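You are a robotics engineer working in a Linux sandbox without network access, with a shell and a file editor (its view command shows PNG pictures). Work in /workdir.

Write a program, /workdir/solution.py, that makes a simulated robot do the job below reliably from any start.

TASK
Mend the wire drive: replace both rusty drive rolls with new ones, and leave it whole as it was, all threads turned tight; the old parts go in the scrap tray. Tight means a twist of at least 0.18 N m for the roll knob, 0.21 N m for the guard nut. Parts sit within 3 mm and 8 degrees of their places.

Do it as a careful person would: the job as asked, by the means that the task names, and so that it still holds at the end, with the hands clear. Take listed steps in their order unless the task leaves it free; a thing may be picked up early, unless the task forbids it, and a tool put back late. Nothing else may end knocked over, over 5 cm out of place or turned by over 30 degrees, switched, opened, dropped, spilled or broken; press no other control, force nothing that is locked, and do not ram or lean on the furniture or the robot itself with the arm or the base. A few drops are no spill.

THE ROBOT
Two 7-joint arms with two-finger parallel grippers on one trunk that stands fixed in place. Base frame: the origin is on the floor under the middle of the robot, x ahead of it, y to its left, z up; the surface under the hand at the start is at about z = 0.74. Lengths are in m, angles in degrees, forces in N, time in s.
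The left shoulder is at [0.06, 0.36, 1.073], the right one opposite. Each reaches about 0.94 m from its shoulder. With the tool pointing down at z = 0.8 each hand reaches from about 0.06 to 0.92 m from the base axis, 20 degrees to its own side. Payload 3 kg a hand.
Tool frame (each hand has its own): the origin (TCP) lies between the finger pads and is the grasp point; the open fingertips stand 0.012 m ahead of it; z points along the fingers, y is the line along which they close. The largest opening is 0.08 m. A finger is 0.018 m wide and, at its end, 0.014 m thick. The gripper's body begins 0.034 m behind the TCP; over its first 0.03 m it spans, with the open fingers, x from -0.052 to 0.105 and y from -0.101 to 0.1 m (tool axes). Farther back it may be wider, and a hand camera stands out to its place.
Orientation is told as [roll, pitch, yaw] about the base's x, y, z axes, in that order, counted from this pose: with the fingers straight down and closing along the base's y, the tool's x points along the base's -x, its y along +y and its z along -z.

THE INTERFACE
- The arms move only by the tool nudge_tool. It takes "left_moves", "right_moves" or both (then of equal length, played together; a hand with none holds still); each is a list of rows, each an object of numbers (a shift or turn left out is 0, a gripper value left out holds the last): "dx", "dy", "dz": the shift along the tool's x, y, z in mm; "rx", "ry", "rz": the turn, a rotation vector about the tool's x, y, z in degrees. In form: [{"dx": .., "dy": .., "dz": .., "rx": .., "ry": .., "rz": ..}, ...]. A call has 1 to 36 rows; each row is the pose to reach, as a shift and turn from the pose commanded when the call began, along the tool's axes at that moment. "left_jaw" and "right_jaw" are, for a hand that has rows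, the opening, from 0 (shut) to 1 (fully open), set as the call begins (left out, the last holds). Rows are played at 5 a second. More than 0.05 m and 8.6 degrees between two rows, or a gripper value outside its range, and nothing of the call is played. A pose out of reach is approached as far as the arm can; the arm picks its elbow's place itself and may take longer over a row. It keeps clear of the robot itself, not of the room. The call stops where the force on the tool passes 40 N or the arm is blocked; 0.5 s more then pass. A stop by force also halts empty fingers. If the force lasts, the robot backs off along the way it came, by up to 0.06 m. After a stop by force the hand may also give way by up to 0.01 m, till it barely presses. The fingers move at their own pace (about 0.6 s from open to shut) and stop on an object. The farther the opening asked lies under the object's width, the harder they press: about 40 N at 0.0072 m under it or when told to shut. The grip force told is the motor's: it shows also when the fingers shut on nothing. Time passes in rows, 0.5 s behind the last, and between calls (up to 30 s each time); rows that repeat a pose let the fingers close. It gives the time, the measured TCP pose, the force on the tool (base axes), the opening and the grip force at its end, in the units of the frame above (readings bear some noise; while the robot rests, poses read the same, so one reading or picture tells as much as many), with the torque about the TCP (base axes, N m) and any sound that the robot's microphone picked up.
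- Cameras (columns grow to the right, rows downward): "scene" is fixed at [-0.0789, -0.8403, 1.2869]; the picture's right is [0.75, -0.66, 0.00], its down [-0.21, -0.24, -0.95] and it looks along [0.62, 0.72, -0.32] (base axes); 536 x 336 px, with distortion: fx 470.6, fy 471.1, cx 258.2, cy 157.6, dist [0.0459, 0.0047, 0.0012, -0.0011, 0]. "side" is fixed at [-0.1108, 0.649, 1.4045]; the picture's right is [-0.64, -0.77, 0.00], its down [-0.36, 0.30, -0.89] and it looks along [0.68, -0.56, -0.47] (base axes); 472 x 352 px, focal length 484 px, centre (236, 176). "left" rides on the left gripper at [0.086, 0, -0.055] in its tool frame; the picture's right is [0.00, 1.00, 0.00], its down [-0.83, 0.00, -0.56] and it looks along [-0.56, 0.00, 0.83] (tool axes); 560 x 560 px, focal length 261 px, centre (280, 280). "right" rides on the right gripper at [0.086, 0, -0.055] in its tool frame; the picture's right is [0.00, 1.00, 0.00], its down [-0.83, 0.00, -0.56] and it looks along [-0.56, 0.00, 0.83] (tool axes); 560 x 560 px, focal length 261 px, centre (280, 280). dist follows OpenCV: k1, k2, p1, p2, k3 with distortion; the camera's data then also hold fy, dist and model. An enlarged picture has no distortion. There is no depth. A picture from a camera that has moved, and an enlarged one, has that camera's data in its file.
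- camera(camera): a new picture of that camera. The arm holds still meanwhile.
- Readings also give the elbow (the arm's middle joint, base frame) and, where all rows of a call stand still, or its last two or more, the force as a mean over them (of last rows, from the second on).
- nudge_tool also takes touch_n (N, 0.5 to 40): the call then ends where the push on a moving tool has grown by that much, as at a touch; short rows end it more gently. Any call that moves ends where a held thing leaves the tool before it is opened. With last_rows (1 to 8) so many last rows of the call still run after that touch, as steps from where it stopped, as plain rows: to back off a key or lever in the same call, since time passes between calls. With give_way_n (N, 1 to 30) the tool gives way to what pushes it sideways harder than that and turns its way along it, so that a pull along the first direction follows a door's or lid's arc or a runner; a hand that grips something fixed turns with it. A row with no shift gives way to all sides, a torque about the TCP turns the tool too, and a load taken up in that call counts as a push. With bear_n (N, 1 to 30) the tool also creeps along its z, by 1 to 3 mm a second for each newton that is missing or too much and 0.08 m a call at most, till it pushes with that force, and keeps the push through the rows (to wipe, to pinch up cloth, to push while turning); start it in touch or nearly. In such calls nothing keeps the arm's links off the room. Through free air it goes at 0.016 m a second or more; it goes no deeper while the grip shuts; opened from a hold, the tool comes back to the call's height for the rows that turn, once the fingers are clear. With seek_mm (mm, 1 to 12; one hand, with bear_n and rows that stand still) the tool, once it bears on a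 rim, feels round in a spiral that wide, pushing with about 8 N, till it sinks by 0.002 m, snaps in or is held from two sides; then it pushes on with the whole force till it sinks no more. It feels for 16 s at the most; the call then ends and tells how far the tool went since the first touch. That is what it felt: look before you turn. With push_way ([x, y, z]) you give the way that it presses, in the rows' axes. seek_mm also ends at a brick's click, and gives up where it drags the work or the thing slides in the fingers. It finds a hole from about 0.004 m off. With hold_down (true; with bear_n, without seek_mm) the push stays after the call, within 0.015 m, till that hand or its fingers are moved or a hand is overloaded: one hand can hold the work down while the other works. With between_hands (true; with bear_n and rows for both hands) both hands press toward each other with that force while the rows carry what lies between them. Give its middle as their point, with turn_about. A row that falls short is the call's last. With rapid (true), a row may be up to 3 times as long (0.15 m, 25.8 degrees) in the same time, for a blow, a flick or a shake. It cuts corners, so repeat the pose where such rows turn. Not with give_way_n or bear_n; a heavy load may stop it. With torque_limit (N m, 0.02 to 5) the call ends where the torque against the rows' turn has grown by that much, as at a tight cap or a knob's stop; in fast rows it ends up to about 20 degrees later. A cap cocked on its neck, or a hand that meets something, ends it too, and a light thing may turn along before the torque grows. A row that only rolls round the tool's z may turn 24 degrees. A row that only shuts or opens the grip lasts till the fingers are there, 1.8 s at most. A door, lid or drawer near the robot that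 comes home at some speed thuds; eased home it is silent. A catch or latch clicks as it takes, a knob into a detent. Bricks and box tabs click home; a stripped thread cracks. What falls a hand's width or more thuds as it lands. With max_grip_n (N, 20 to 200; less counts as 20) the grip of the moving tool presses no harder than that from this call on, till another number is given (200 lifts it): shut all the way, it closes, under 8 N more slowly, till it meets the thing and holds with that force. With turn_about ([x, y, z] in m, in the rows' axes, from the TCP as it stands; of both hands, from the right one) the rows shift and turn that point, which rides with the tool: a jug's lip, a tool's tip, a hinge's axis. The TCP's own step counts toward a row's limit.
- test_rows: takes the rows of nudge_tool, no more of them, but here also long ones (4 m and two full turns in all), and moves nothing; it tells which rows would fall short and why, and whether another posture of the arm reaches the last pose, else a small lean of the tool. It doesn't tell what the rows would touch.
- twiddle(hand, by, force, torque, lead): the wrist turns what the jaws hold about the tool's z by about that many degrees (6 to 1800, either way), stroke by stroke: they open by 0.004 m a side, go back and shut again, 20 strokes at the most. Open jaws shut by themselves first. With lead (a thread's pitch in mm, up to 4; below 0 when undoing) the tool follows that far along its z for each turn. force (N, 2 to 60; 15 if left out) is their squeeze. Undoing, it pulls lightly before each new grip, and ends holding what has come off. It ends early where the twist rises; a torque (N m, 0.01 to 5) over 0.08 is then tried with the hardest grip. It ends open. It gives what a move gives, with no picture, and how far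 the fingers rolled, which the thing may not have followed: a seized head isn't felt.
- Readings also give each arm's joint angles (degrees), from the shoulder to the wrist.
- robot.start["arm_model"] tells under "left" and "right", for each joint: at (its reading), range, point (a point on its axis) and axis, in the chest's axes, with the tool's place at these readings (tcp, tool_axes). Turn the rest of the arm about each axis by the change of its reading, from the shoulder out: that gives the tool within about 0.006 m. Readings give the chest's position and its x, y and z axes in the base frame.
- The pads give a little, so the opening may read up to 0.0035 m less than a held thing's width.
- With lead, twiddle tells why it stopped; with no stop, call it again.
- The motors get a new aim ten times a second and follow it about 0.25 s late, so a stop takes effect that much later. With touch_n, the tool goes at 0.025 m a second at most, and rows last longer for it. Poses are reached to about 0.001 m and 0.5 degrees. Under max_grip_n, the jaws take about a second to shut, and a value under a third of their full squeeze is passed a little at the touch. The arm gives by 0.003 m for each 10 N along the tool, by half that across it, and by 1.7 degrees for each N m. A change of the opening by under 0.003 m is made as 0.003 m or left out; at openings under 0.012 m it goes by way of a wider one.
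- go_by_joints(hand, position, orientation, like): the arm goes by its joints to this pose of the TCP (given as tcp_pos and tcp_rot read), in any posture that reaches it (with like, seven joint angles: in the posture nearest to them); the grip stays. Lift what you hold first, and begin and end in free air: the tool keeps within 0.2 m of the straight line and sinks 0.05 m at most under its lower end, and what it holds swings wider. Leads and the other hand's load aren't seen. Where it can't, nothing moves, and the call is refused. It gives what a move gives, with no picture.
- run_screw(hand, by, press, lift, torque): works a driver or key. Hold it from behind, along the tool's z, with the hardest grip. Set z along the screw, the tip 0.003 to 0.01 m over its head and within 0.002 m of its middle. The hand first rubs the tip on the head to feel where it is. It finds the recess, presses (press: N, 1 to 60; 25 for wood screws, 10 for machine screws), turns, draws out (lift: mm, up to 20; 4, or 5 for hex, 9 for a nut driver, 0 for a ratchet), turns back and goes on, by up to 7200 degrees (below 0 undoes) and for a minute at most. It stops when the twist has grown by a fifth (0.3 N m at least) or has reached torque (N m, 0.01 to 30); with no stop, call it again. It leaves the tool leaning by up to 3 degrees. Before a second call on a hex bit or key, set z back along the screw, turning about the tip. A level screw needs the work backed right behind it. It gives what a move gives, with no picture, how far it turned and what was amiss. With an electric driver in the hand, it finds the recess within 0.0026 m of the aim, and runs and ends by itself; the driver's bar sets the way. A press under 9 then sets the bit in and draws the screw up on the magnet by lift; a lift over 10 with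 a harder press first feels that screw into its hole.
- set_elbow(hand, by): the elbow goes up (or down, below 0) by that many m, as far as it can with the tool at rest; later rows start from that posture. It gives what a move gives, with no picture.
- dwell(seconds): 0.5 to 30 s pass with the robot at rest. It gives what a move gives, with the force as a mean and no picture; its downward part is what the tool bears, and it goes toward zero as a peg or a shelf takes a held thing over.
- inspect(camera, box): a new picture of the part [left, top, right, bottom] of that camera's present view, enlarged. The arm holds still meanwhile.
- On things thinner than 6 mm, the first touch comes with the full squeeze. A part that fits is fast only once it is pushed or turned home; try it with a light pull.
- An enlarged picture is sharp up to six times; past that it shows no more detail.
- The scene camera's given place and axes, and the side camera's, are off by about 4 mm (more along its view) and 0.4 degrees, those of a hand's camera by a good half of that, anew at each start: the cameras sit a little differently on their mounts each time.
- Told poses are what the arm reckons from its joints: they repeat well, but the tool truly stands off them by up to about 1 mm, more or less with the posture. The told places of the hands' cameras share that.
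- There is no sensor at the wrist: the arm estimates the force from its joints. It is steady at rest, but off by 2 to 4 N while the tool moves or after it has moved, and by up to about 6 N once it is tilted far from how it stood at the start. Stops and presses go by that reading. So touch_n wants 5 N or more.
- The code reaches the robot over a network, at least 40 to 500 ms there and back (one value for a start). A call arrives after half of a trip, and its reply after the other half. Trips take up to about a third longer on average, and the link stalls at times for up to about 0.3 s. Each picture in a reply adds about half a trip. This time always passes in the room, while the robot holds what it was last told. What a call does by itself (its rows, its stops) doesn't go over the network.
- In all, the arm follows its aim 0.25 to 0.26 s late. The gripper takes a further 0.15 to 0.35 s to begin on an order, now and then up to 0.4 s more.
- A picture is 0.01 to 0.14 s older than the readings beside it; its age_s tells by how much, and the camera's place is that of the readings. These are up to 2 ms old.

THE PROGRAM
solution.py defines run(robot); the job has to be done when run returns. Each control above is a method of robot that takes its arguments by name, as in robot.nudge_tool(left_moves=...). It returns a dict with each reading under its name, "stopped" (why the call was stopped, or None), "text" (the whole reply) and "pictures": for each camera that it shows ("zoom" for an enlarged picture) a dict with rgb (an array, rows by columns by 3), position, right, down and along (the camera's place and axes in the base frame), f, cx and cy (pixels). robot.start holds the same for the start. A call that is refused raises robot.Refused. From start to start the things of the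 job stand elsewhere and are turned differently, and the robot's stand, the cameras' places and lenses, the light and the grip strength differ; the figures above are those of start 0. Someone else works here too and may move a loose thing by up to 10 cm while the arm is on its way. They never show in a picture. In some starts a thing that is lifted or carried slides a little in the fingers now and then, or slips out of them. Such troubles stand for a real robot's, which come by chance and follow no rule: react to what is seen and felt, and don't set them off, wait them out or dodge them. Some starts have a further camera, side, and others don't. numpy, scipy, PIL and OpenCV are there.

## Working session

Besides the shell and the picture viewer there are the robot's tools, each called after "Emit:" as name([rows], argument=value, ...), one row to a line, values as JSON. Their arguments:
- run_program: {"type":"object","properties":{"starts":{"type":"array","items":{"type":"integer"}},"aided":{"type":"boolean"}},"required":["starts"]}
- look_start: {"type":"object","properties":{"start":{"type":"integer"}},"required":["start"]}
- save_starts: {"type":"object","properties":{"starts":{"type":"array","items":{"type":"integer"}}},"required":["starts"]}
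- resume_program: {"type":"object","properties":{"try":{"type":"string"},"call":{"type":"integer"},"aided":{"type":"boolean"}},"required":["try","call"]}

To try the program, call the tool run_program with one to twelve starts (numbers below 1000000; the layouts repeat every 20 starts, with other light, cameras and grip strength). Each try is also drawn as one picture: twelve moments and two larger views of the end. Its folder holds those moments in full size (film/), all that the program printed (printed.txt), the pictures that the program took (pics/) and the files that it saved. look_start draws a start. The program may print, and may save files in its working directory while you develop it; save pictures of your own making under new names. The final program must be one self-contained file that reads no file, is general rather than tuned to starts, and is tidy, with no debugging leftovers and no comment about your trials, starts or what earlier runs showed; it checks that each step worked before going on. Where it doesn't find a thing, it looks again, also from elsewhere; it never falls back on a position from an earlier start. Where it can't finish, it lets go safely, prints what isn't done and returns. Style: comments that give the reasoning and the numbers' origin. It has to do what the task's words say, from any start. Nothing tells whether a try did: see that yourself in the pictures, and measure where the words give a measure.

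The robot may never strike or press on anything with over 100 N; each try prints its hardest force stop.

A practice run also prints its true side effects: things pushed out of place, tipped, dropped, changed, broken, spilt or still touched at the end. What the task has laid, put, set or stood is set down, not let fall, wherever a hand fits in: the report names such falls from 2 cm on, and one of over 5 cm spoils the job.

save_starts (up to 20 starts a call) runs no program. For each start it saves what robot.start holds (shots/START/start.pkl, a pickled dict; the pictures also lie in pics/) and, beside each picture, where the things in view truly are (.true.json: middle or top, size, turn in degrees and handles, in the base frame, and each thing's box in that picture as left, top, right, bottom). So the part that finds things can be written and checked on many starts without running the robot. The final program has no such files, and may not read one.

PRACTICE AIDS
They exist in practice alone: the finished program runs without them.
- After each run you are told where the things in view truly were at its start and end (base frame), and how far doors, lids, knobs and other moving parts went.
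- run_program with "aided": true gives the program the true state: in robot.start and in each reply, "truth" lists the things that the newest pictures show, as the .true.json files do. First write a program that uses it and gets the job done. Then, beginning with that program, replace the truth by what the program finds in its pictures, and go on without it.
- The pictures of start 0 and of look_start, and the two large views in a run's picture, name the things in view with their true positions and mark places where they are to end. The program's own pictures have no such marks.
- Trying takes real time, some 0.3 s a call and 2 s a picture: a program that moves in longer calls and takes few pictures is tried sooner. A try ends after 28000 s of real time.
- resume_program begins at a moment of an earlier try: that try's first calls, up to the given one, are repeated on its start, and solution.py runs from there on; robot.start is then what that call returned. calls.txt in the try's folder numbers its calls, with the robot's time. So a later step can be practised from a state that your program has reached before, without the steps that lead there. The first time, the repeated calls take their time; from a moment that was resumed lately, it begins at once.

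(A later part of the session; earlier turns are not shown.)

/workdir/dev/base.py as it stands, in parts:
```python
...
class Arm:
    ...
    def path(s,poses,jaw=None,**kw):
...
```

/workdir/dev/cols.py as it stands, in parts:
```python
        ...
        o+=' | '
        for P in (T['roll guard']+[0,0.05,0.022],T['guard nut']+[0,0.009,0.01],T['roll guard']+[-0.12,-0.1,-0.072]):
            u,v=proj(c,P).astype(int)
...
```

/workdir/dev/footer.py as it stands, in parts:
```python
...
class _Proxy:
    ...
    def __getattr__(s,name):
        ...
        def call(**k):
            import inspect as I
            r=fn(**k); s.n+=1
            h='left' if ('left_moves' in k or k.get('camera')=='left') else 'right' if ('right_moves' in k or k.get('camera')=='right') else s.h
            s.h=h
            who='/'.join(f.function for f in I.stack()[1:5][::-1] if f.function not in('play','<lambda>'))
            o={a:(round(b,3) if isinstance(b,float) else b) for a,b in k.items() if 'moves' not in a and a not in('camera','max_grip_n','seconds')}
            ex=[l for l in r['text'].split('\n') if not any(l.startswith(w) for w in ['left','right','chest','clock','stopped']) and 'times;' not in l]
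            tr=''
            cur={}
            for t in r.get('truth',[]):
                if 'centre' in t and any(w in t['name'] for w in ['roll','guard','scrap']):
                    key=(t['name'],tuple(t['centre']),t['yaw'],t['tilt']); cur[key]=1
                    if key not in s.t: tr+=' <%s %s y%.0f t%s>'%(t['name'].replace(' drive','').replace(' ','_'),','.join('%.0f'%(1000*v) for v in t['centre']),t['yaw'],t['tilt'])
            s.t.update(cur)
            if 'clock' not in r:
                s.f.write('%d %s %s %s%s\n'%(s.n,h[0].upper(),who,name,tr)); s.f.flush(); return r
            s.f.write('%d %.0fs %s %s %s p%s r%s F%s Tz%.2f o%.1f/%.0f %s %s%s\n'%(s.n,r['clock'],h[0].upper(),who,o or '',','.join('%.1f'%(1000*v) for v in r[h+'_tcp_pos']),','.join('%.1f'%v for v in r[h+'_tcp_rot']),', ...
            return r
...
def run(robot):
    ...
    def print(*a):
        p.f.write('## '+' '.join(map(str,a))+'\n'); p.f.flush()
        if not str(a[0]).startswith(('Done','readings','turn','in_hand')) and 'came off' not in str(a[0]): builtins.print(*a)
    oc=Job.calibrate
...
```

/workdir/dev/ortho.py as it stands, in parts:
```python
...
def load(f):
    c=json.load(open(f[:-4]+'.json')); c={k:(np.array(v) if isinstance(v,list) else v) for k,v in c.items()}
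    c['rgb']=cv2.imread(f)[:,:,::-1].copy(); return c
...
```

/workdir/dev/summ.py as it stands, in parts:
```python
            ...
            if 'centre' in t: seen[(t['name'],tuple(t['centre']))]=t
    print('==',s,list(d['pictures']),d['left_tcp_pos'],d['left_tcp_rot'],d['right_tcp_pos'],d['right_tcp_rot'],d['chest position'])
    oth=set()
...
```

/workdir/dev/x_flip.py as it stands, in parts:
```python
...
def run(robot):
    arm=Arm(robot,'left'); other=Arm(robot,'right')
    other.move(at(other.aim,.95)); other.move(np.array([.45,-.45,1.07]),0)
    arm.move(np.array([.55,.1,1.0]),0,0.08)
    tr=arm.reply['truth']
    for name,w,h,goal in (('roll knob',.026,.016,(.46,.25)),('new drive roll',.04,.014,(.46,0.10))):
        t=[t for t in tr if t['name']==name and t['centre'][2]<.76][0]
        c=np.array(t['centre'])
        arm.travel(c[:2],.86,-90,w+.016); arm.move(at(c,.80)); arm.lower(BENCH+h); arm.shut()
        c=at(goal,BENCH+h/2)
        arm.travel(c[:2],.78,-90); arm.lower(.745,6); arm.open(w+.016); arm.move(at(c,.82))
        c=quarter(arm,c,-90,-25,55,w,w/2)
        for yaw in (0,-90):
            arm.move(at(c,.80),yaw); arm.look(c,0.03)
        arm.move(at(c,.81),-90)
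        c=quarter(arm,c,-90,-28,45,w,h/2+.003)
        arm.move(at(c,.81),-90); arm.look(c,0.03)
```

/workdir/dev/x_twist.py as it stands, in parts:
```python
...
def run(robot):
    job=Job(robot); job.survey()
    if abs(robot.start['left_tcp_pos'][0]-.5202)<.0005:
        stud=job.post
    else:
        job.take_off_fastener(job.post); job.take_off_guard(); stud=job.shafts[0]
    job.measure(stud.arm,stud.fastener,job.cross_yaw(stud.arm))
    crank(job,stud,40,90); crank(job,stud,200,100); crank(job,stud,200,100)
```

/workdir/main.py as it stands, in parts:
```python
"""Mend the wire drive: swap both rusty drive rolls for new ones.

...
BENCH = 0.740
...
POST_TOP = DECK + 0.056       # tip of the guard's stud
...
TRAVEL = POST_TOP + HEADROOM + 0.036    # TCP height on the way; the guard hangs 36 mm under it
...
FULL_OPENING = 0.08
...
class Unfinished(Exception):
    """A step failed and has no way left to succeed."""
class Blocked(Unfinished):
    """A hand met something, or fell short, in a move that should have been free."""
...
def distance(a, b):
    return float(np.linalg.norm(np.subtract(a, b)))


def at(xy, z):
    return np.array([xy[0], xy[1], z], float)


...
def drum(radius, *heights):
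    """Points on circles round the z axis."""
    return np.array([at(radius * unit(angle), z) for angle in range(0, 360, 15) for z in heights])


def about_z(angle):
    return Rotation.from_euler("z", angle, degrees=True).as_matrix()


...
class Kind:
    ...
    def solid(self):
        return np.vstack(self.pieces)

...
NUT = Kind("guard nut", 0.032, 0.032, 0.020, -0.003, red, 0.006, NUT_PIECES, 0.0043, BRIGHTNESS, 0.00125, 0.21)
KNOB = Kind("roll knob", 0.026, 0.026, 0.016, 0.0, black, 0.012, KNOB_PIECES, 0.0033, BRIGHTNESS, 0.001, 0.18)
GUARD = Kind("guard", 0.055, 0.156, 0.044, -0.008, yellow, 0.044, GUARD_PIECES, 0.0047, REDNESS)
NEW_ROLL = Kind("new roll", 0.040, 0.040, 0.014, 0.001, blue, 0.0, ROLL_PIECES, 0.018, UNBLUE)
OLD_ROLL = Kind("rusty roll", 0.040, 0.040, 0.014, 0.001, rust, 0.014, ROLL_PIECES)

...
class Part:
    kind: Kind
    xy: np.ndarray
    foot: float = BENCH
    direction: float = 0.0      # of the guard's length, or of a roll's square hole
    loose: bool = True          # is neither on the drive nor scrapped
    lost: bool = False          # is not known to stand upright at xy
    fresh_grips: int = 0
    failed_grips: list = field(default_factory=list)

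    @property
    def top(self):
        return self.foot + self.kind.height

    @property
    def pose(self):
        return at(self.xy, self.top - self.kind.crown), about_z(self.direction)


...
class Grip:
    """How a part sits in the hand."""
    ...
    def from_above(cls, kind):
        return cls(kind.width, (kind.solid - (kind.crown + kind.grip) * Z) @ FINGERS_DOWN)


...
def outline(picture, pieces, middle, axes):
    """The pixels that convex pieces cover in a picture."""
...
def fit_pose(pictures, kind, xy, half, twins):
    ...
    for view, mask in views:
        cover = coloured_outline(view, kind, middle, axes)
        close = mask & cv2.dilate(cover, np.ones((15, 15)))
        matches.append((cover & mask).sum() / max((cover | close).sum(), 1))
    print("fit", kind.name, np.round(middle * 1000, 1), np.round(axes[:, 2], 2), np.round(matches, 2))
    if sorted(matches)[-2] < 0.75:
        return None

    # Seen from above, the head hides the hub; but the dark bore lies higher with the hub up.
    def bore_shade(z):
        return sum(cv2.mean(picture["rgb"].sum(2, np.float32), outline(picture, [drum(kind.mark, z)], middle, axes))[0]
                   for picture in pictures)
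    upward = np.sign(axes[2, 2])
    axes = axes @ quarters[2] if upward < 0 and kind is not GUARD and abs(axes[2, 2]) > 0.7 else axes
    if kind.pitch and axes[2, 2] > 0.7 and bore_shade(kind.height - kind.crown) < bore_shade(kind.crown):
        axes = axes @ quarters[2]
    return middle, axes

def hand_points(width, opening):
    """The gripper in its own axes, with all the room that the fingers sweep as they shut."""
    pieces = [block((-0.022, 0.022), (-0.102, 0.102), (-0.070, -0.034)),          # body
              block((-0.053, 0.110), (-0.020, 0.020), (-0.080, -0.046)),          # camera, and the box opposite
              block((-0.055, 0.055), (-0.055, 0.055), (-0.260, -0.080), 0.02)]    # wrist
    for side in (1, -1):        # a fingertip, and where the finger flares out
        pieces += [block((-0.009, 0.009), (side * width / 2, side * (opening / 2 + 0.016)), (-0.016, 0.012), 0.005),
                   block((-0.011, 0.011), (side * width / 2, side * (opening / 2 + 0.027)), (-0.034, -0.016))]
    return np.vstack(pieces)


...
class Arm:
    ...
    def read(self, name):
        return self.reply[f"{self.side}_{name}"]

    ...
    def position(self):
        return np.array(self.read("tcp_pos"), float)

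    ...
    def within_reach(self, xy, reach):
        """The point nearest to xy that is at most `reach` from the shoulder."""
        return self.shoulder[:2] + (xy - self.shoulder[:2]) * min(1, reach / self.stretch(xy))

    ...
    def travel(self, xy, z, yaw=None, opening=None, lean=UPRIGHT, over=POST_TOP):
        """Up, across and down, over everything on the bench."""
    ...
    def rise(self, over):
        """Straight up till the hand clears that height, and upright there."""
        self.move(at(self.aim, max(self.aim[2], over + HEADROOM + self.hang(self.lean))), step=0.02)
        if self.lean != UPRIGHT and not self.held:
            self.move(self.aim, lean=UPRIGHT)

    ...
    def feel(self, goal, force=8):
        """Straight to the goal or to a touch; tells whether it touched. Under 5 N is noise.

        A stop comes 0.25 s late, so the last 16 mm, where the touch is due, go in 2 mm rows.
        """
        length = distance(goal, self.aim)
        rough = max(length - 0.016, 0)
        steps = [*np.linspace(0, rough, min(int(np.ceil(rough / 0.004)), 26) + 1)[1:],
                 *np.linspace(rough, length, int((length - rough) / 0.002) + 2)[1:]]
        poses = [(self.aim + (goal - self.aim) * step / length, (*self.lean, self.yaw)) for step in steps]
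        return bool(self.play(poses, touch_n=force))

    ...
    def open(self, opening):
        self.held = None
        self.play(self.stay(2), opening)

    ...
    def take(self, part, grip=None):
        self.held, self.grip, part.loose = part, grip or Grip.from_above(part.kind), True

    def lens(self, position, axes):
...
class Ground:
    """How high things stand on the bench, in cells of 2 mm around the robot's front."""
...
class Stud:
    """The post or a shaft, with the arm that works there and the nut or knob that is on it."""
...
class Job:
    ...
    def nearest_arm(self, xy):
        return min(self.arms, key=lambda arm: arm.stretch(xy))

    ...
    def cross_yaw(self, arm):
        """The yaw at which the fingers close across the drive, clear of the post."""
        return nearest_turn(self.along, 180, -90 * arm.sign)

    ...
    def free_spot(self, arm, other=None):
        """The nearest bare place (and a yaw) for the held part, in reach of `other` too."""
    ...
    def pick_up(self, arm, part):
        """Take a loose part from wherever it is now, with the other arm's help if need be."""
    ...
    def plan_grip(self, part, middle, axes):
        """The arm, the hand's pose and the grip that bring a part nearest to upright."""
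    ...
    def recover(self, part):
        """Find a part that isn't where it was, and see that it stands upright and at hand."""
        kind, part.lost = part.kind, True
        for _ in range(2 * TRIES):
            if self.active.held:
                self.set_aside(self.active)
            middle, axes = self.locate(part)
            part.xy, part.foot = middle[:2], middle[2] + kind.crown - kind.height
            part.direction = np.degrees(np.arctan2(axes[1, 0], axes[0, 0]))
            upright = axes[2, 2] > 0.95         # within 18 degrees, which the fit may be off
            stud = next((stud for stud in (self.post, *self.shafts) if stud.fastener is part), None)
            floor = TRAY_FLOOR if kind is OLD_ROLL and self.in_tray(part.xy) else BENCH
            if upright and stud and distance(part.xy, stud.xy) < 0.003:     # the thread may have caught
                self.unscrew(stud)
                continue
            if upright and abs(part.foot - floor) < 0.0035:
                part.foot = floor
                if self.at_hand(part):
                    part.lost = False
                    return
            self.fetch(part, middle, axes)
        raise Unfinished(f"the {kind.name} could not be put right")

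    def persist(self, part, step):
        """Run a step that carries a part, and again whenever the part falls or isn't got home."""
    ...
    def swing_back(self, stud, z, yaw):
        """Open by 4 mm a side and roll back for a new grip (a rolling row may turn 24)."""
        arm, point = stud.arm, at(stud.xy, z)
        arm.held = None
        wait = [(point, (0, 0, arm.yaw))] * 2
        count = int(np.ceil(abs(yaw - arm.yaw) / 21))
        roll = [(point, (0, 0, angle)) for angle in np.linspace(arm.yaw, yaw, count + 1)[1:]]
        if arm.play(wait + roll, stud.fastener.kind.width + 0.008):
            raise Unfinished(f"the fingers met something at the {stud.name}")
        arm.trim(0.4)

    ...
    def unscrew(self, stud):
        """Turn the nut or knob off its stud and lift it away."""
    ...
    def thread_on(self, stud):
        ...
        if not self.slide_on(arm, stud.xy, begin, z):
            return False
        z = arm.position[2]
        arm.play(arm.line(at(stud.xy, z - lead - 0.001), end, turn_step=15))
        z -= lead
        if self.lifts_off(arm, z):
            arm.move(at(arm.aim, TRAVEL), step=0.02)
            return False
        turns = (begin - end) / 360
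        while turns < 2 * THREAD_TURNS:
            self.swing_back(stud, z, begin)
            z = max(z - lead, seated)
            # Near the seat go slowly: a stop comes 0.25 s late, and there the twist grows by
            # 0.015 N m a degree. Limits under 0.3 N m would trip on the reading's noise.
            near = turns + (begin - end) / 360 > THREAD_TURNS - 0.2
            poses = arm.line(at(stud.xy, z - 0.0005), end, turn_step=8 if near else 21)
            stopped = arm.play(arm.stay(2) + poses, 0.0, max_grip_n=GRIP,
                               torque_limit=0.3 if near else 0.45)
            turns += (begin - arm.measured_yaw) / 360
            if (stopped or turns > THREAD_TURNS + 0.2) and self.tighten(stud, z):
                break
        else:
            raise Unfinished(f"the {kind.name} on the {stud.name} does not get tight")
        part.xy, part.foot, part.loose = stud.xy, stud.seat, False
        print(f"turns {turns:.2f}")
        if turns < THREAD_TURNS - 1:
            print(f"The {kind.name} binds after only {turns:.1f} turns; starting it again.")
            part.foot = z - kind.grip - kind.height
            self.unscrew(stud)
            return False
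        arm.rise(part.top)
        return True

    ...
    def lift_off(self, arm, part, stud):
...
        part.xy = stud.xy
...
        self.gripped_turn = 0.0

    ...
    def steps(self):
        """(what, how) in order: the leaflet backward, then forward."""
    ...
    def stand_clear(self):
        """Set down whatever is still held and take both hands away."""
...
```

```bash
        """Run a step that carries a part, and again whenever the part falls or isn't got home."""
        for _ in range(3 * TRIES):
            try:
                if part.lost:
                    self.recover(part)
                if step():
                    return
            except (Dropped, Blocked) as trouble:
                print(f"Trying again, for {trouble}.")
                arm = self.active
                if isinstance(trouble, Dropped):
                    arm.held, part.xy, part.loose, part.lost = None, arm.position[:2], True, True
                arm.rise(POST_TOP)
        raise Unfinished(f"the {part.kind.name} could not be put in its place")

''')

# ---- threads
rep('''        stud.xy, stud.turns = part.xy, 0.0
''','''        stud.xy, turns = part.xy, 0.0
''')
rep('''            raise Unfinished(f"the {kind.name} on the {stud.name} could not be gripped")
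        stud.xy''','''            raise Blocked(f"the {kind.name} on the {stud.name} could not be gripped")
        stud.xy''')
rep('stud.turns','turns',0)
rep('''            if not arm.grips(kind):
                raise Unfinished(f"the {kind.name} on the {stud.name} is no longer in the fingers")''','''            if not arm.grips(kind.width):
                raise Dropped(f"the {kind.name} on the {stud.name} is no longer in the fingers")''')
rep('''        arm.held, self.gripped_turn = part, 0.0
        print(f"The {kind.name} came off''','''        arm.take(part)
        print(f"The {kind.name} came off''')
rep('''        arm.move(at(arm.aim, part.top + 0.03))
        return True

    def tighten''','''        arm.rise(part.top)
        return True

    def tighten''')
rep('''        arm.move(at(arm.aim, part.top + 0.03), step=0.02)
        return True

    def lift_off''','''        arm.rise(part.top)
        return True

    def lift_off''')
between('    def lift_off(self','    def fit_roll(','''    def lift_off(self, arm, part, stud):
        """Take hold of a roll or the guard where it sits on its stud."""
        part.xy = stud.xy
        if not self.close_on(arm, part, self.cross_yaw(arm), part.kind.width + 0.012):
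            raise Blocked(f"the {part.kind.name} on the {stud.name} could not be gripped")
        arm.take(part)
        self.gripped_turn = 0.0

    def view_tray(self, arm):
        """Update the tray's place from above it; gives the middles of the rolls in it."""
        for height in (0.03, 0.03, 0.15, 0.15):
            expected = self.tray
            arm.travel(arm.within_reach(expected, EASY_REACH), TRAVEL + height, self.cross_yaw(arm))
            picture = arm.look()
            trays = spot_trays(picture, expected, 0.3)
            if trays:
                self.tray, self.tray_direction = min(trays, key=lambda tray: distance(tray[0], expected))
                if distance(self.tray, expected) < 0.02:
                    return [xy for xy in spot_parts(picture, OLD_ROLL, self.tray, 0.1, TRAY_FLOOR, None)
                            if self.in_tray(xy)]
        raise Unfinished("the scrap tray is not to be found")

    def lay_in_tray(self, arm):
        """Lay the held roll in the tray, beside any that is there; tells whether it lies there."""
        roll = arm.held
        there = self.view_tray(arm)
        others = [other for other in self.old_rolls if other is not roll and other.foot == TRAY_FLOOR]
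        for other, xy in zip(others, there):
            other.xy = xy
        # The floor measures 126 by 106 mm; a roll keeps 7 mm from the walls.
        places = self.tray + turned(np.mgrid[-0.036:0.037:0.006, -0.026:0.027:0.0065].reshape(2, -1).T,
                                    self.tray_direction)
        gaps = np.min([np.linalg.norm(places - other.xy, axis=1) for other in others] + [np.ones(len(places))], 0)
        hand, room = hand_points(OLD_ROLL.width, OLD_ROLL.width + 0.010), self.room(roll)
        points = np.insert(places, 2, TRAY_FLOOR + arm.hang(UPRIGHT), axis=1)[:, None]
        best = (-np.inf,)
        for yaw in np.arange(nearest_turn(self.tray_direction, 10, arm.yaws[0] + 5), arm.yaws[1], 10):
            merit = (10 * np.minimum(gaps, 0.048) + np.minimum(room(points + hand @ tool_axes((0, 0, yaw)).T), 0.008)
                     - 0.02 * arm.stretch(places) - 1e-5 * abs(yaw - arm.yaw) - (arm.stretch(places) > REACH))
            best = max(best, (merit.max(), tuple(places[merit.argmax()]), yaw))
        if best[0] < 0 or not self.set_down(arm, np.array(best[1]), best[2], TRAY_FLOOR):
            return False
        if len(self.view_tray(arm)) > len(there):
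            return True
        return self.in_tray(self.locate(roll)[0][:2])

    # ------------------------------------------------------------ the steps

    def take_off(self, part, stud):
        """Take a nut, a knob or the guard off its stud and set it on the bench."""
        def step():
            if part is self.guard and not part.loose:
                self.lift_off(stud.arm, part, stud)
            elif not part.loose:
                if not self.measure(stud.arm, part, self.cross_yaw(stud.arm)):
                    return False
                self.unscrew(stud)
            if self.active.held:
                self.set_aside(self.active)
            return True
        self.persist(part, step)

    def scrap_roll(self, shaft, roll):
        def step():
            arm = self.arm_for(roll.xy, self.tray)
            if not roll.loose:
                self.lift_off(arm if arm.stretch(shaft.xy) < REACH else shaft.arm, roll, shaft)
            if self.active.held and self.active is not arm:
                self.set_aside(self.active, arm)
            if not arm.held:
                self.pick_up(arm, roll)
            return self.lay_in_tray(arm)
        self.persist(roll, step)
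        roll.loose = False

''')
rep('''        steps = [("take off the guard nut", lambda: self.take_off_fastener(self.post)),
                 ("take off the guard", self.take_off_guard)]''','''        steps = [("take off the guard nut", lambda: self.take_off(self.post.fastener, self.post)),
                 ("take off the guard", lambda: self.take_off(self.guard, self.post))]''')
rep('''            steps.append((f"take off the {name} knob", lambda i=i: self.take_off_fastener(self.shafts[i])))''',
'''            steps.append((f"take off the {name} knob",
                          lambda i=i: self.take_off(self.shafts[i].fastener, self.shafts[i])))''')
rep('except (Unfinished, Dropped, self.robot.Refused) as trouble','except (Unfinished, self.robot.Refused) as trouble')
rep('''        if arm.aim[2] < TRAVEL + 0.05:
            arm.move(at(arm.aim, TRAVEL + 0.05))
        arm.move(np.array([0.45, 0.45 * arm.sign, BENCH + 0.33]), 0.0)''','''        arm.rise(TRAVEL + 0.02)
        arm.move(np.array([0.45, 0.45 * arm.sign, BENCH + 0.33]), 0.0)''')
open('main.py','w').write(s)
EOF
python3 -c "import main"; python3 -m pyflakes main.py 2>&1 | head; grep -n "search\|paint_centred\|self.tops(\|hand_boxes\|support\|SHOULDER\|HOUSING" main.py
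```

```text
python3.13: No module named pyflakes
213:def fit_circle(picture, guess, z, radius, weights, search):
214:    """Middle of a circle within `search` of the guess, or None.
218:    plan = Plan(picture, guess, z, radius + search + 0.003, 0.0002)
233:    score[np.linalg.norm(cells - guess, axis=2) > search] = -np.inf
749:            layer = np.searchsorted(levels, points[..., 2] - 0.0005)
```

```bash
cd /workdir && df -h . | tail -1; du -sh runs; nproc; python3 - <<'EOF'
s=open('main.py').read()
def rep(a,b,n=1):
    global s
    assert s.count(a)>=1,a
    if n==1: assert s.count(a)==1,(a,s.count(a))
    s=s.replace(a,b)
def between(a,b,new):
    global s
    i=s.index(a); j=s.index(b,i); s=s[:i]+new+s[j:]
between('''    # Seen from above, the head hides''','def hand_points','''    # A round part that lies flat has much the same outline either way up, for the head hides
    # the hub. But the dark mouth of the bore lies higher over the head's middle with the hub up.
    def bore_shade(z):
        return sum(sum(cv2.mean(view["rgb"], outline(view, [drum(kind.mark, z)], middle, axes))) for view, _ in views)
    if kind is not GUARD and axes[2, 2] < -0.7:
        axes = axes @ quarters[2]
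    if kind.pitch and axes[2, 2] > 0.7 and bore_shade(kind.height - kind.crown) < bore_shade(kind.crown):
        axes = axes @ quarters[2]
    return middle, axes


''')
rep('''        length = distance(goal, self.aim)
        rough''','''        length = max(distance(goal, self.aim), 1e-6)
        rough''')
rep('''            raise Unfinished(f"the fingers met something at the {stud.name}")''','''            raise Blocked(f"the fingers met something at the {stud.name}")''')
rep('''        stud.xy, turns = part.xy, 0.0
''','''        stud.xy, turns, part.lost = part.xy, 0.0, True
''')
rep('''        self.held, self.grip, part.loose = part, grip or Grip.from_above(part.kind), True
''','''        self.held, self.grip = part, grip or Grip.from_above(part.kind)
        part.loose, part.lost = True, grip is not None
''')
rep('''        turns = (begin - end) / 360
        while''','''        turns, part.xy, part.lost = (begin - end) / 360, stud.xy, True
        while''')
rep('''        part.xy, part.foot, part.loose = stud.xy, stud.seat, False
''','''        part.foot, part.loose, part.lost = stud.seat, False, False
''')
rep('''     # the thread may have caught
                self.unscrew(stud)''','''     # the thread may have caught
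                part.xy = stud.xy
                self.unscrew(stud)''')
rep('''    lost: bool = False          # is not known to stand upright at xy''','''    lost: bool = False          # has to be looked at before it is taken: xy is only a hint''')
open('main.py','w').write(s)
EOF
cat > dev/x_juggle.py <<'EOF'

N_DROPS=8
def run(robot):
    import pickle,time
    global fit_pose
    job=Job(robot)
    rng=np.random.default_rng(int(1e4*abs(robot.start['left_tcp_pos'][0])+1e5*abs(robot.start['right_tcp_pos'][1]))+SEED)
    of=fit_pose; cnt=[0]
    def fp(pictures,kind,xy,half,twins):
        t0=time.time(); r=of(pictures,kind,xy,half,twins); cnt[0]+=1
        name={'guard':'roll guard','new roll':'new drive roll','rusty roll':'rusty drive roll'}.get(kind.name,kind.name)
        tr=[t for t in robot.last.get('truth',[]) if t['name']==name]
        pickle.dump(dict(pics=[{**{k:p[k] for k in('position','right','down','along','f','cx','cy')},'png':cv2.imencode('.png',p['rgb'])[1]} for p in pictures],kind=kind.name,xy=xy,half=half,twins=[(t.xy,t.foot,t.direction) for t in twins],truth=tr,fit=r),open('study%02d.pkl'%cnt[0],'wb'))
        print('readings study',cnt[0],'%.1fs'%(time.time()-t0),None if r is None else (np.round(r[0]*1000),'tilt %.0f'%np.degrees(np.arccos(r[1][2,2]))),[(np.round(np.array(t['centre'])*1000),t['tilt']) for t in tr])
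        return r
    fit_pose=fp
    for what,how in job.steps()[:4]: how()
    parts=[job.post.fastener,job.guard,job.guard,job.shafts[0].fastener,job.shafts[0].fastener,job.new_rolls[0],job.old_rolls[0],job.post.fastener]
    rng.shuffle(parts); gone=[]; out=[]
    for part in parts[:N_DROPS]:
        if part in gone: continue
        t0=job.active.reply['clock']
        def grab():
            arm=job.nearest_arm(part.xy)
            if not part.loose: job.lift_off(arm,part,job.shafts[0])
            else: job.pick_up(arm,part)
            over=rng.random()<.6
            xy=job.post.xy+(rng.uniform([-.07,-.09],[.01,.09]) if over else rng.uniform([-.2,-.12],[-.1,.12]))
            xy=arm.within_reach(xy,.72)
            pitch=0. if over and rng.random()<.7 else -rng.uniform(40,75)
            arm.travel(xy,TRAVEL,job.cross_yaw(arm)+rng.uniform(-20,20),lean=(0.,pitch))
            print('readings THROW',part.kind.name,over,pitch)
            arm.open(FULL_OPENING); part.xy,part.lost=arm.position[:2],True
            arm.rise(POST_TOP); return True
        try:
            job.persist(part,grab); n0=cnt[0]
            job.persist(part,lambda:True); out.append('%s:%d'%(part.kind.name.replace(' ','_'),cnt[0]-n0))
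        except (Unfinished,robot.Refused) as e:
            out.append('[%s FAIL@%d %s]'%(part.kind.name,robot.n,e)); gone.append(part); print('readings FAIL',e); job.stand_clear()
    print(' '.join(out))
    job.stand_clear()
SEED=0
EOF
python3 - <<'EOF'
s=open('/workdir/dev/footer.py').read()
s=s.replace("r=fn(**k); s.n+=1\n","r=fn(**k); s.n+=1; s.last=r\n").replace("('Done','readings','turn','in_hand')","('Done','readings','turn','in_hand','fit','plan')")
open('/workdir/dev/footer.py','w').write(s)
EOF
cat main.py dev/x_juggle.py dev/footer.py > solution.py
cat > dev/t_plan.py <<'EOF'
import sys,time; sys.path.insert(0,'.')
from main import *
import pickle
class R: pass
r=R(); r.start=pickle.load(open('shots/0/start.pkl','rb'))
job=Job(r); g=Ground.__new__(Ground); g.corner=np.array([-.1,-.7]); g.tops=np.full((701,701),BENCH,np.float32); job.ground=g
job.tray,job.tray_direction=np.array([.7,-.23]),0.; job.along=90.
job.post=Stud('p',np.array([.716,0.]),0,job.arms[0],None); job.active=job.arms[0]
Rx=lambda a:Rotation.from_euler('x',a,degrees=True).as_matrix(); Ry=lambda a:Rotation.from_euler('y',a,degrees=True).as_matrix()
for kind,axs in ((GUARD,(np.eye(3),Rx(180),Rx(90),Ry(90))),(NUT,(np.eye(3),Rx(180),Rx(90))),(KNOB,(Rx(180),Rx(90))),(NEW_ROLL,(Rx(90),))):
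  for ax in axs:
    for xy in ((.55,.05),(.716-.044-kind.width/2-.002,0.)):
        a=about_z(90)@ax; z=BENCH-(kind.solid@a.T)[:,2].min(); t=time.time()
        print(kind.name,np.round(a[:,2]),xy,end=' ')
        try:
            arm,p,an,gr=job.plan_grip(Part(kind,np.array(xy)),at(xy,z),a)
        except Unfinished as e: print(e)
arm.take(Part(kind,np.array(xy)),gr); t1=time.time(); print(t1-t,job.free_spot(arm),time.time()-t1)
EOF
python3 dev/t_plan.py
```

```text
/dev/vda        252G  1.9G   80G   3% /
426M	runs
2
guard [0. 0. 1.] (0.55, 0.05) plan 319 left [550. 122. 764.] [  0.   0. -90.] (0.0, np.float64(-7.016709298534876e-15))
guard [0. 0. 1.] (0.6425, 0.0) the guard lies where no hand gets at it
guard [ 0. -0. -1.] (0.55, 0.05) plan 214 left [550. 123. 764.] [  0. -25. -90.] (0.0, np.float64(65.0))
guard [ 0. -0. -1.] (0.6425, 0.0) the guard lies where no hand gets at it
guard [ 1. -0.  0.] (0.55, 0.05) plan 214 left [550. 123. 769.] [  0. -25. -90.] (0.0, np.float64(65.0))
guard [ 1. -0.  0.] (0.6425, 0.0) the guard lies where no hand gets at it
guard [0. 1. 0.] (0.55, 0.05) plan 314 left [550.  51. 892.] [  0. -35. -90.] (0.0, np.float64(55.0))
guard [0. 1. 0.] (0.6425, 0.0) plan 313 left [642.   1. 892.] [  0. -35. -90.] (0.0, np.float64(55.0))
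guard nut [0. 0. 1.] (0.55, 0.05) plan 318 left [550.  50. 756.] [0. 0. 0.] (0.0, np.float64(-3.508354649267438e-15))
guard nut [0. 0. 1.] (0.6539999999999999, 0.0) plan 317 left [654.   0. 755.] [ 0. -5.  0.] (0.0, np.float64(-4.999999999999998))
guard nut [ 0. -0. -1.] (0.55, 0.05) plan 204 left [546.  52. 756.] [  0. -25. -30.] (0.0, np.float64(55.000000000000014))
guard nut [ 0. -0. -1.] (0.6539999999999999, 0.0) plan 202 left [650.   0. 756.] [  0. -25.   0.] (0.0, np.float64(55.000000000000014))
guard nut [ 1. -0.  0.] (0.55, 0.05) plan 308 left [551.  50. 758.] [ 0. 40.  0.] (0.0, np.float64(-30.000000000000007))
guard nut [ 1. -0.  0.] (0.6539999999999999, 0.0) plan 217 left [654.   0. 758.] [ 0. -5.  0.] (0.0, np.float64(-5.000000000000009))
roll knob [ 0. -0. -1.] (0.55, 0.05) plan 110 left [550.  50. 756.] [ 0. -0.  0.] (0.0, np.float64(-1.0525063947802313e-14))
roll knob [ 0. -0. -1.] (0.6569999999999999, 0.0) plan 105 left [656.   0. 756.] [ 0. -5.  0.] (0.0, np.float64(-5.000000000000004))
roll knob [ 1. -0.  0.] (0.55, 0.05) plan 304 left [554.  50. 758.] [ 0. 40.  0.] (0.0, np.float64(-30.000000000000007))
roll knob [ 1. -0.  0.] (0.6569999999999999, 0.0) plan 209 left [657.   0. 755.] [ 0. -5.  0.] (0.0, np.float64(-5.000000000000009))
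new roll [ 1. -0.  0.] (0.55, 0.05) plan 305 left [548.  50. 766.] [  0. -20.   0.] (0.0, np.float64(50.000000000000014))
new roll [ 1. -0.  0.] (0.6499999999999999, 0.0) plan 304 left [648.   0. 766.] [  0. -20.   0.] (0.0, np.float64(50.000000000000014))
0.3437378406524658 (array([0.52, 0.19]), -90.0) 0.28500795364379883
```

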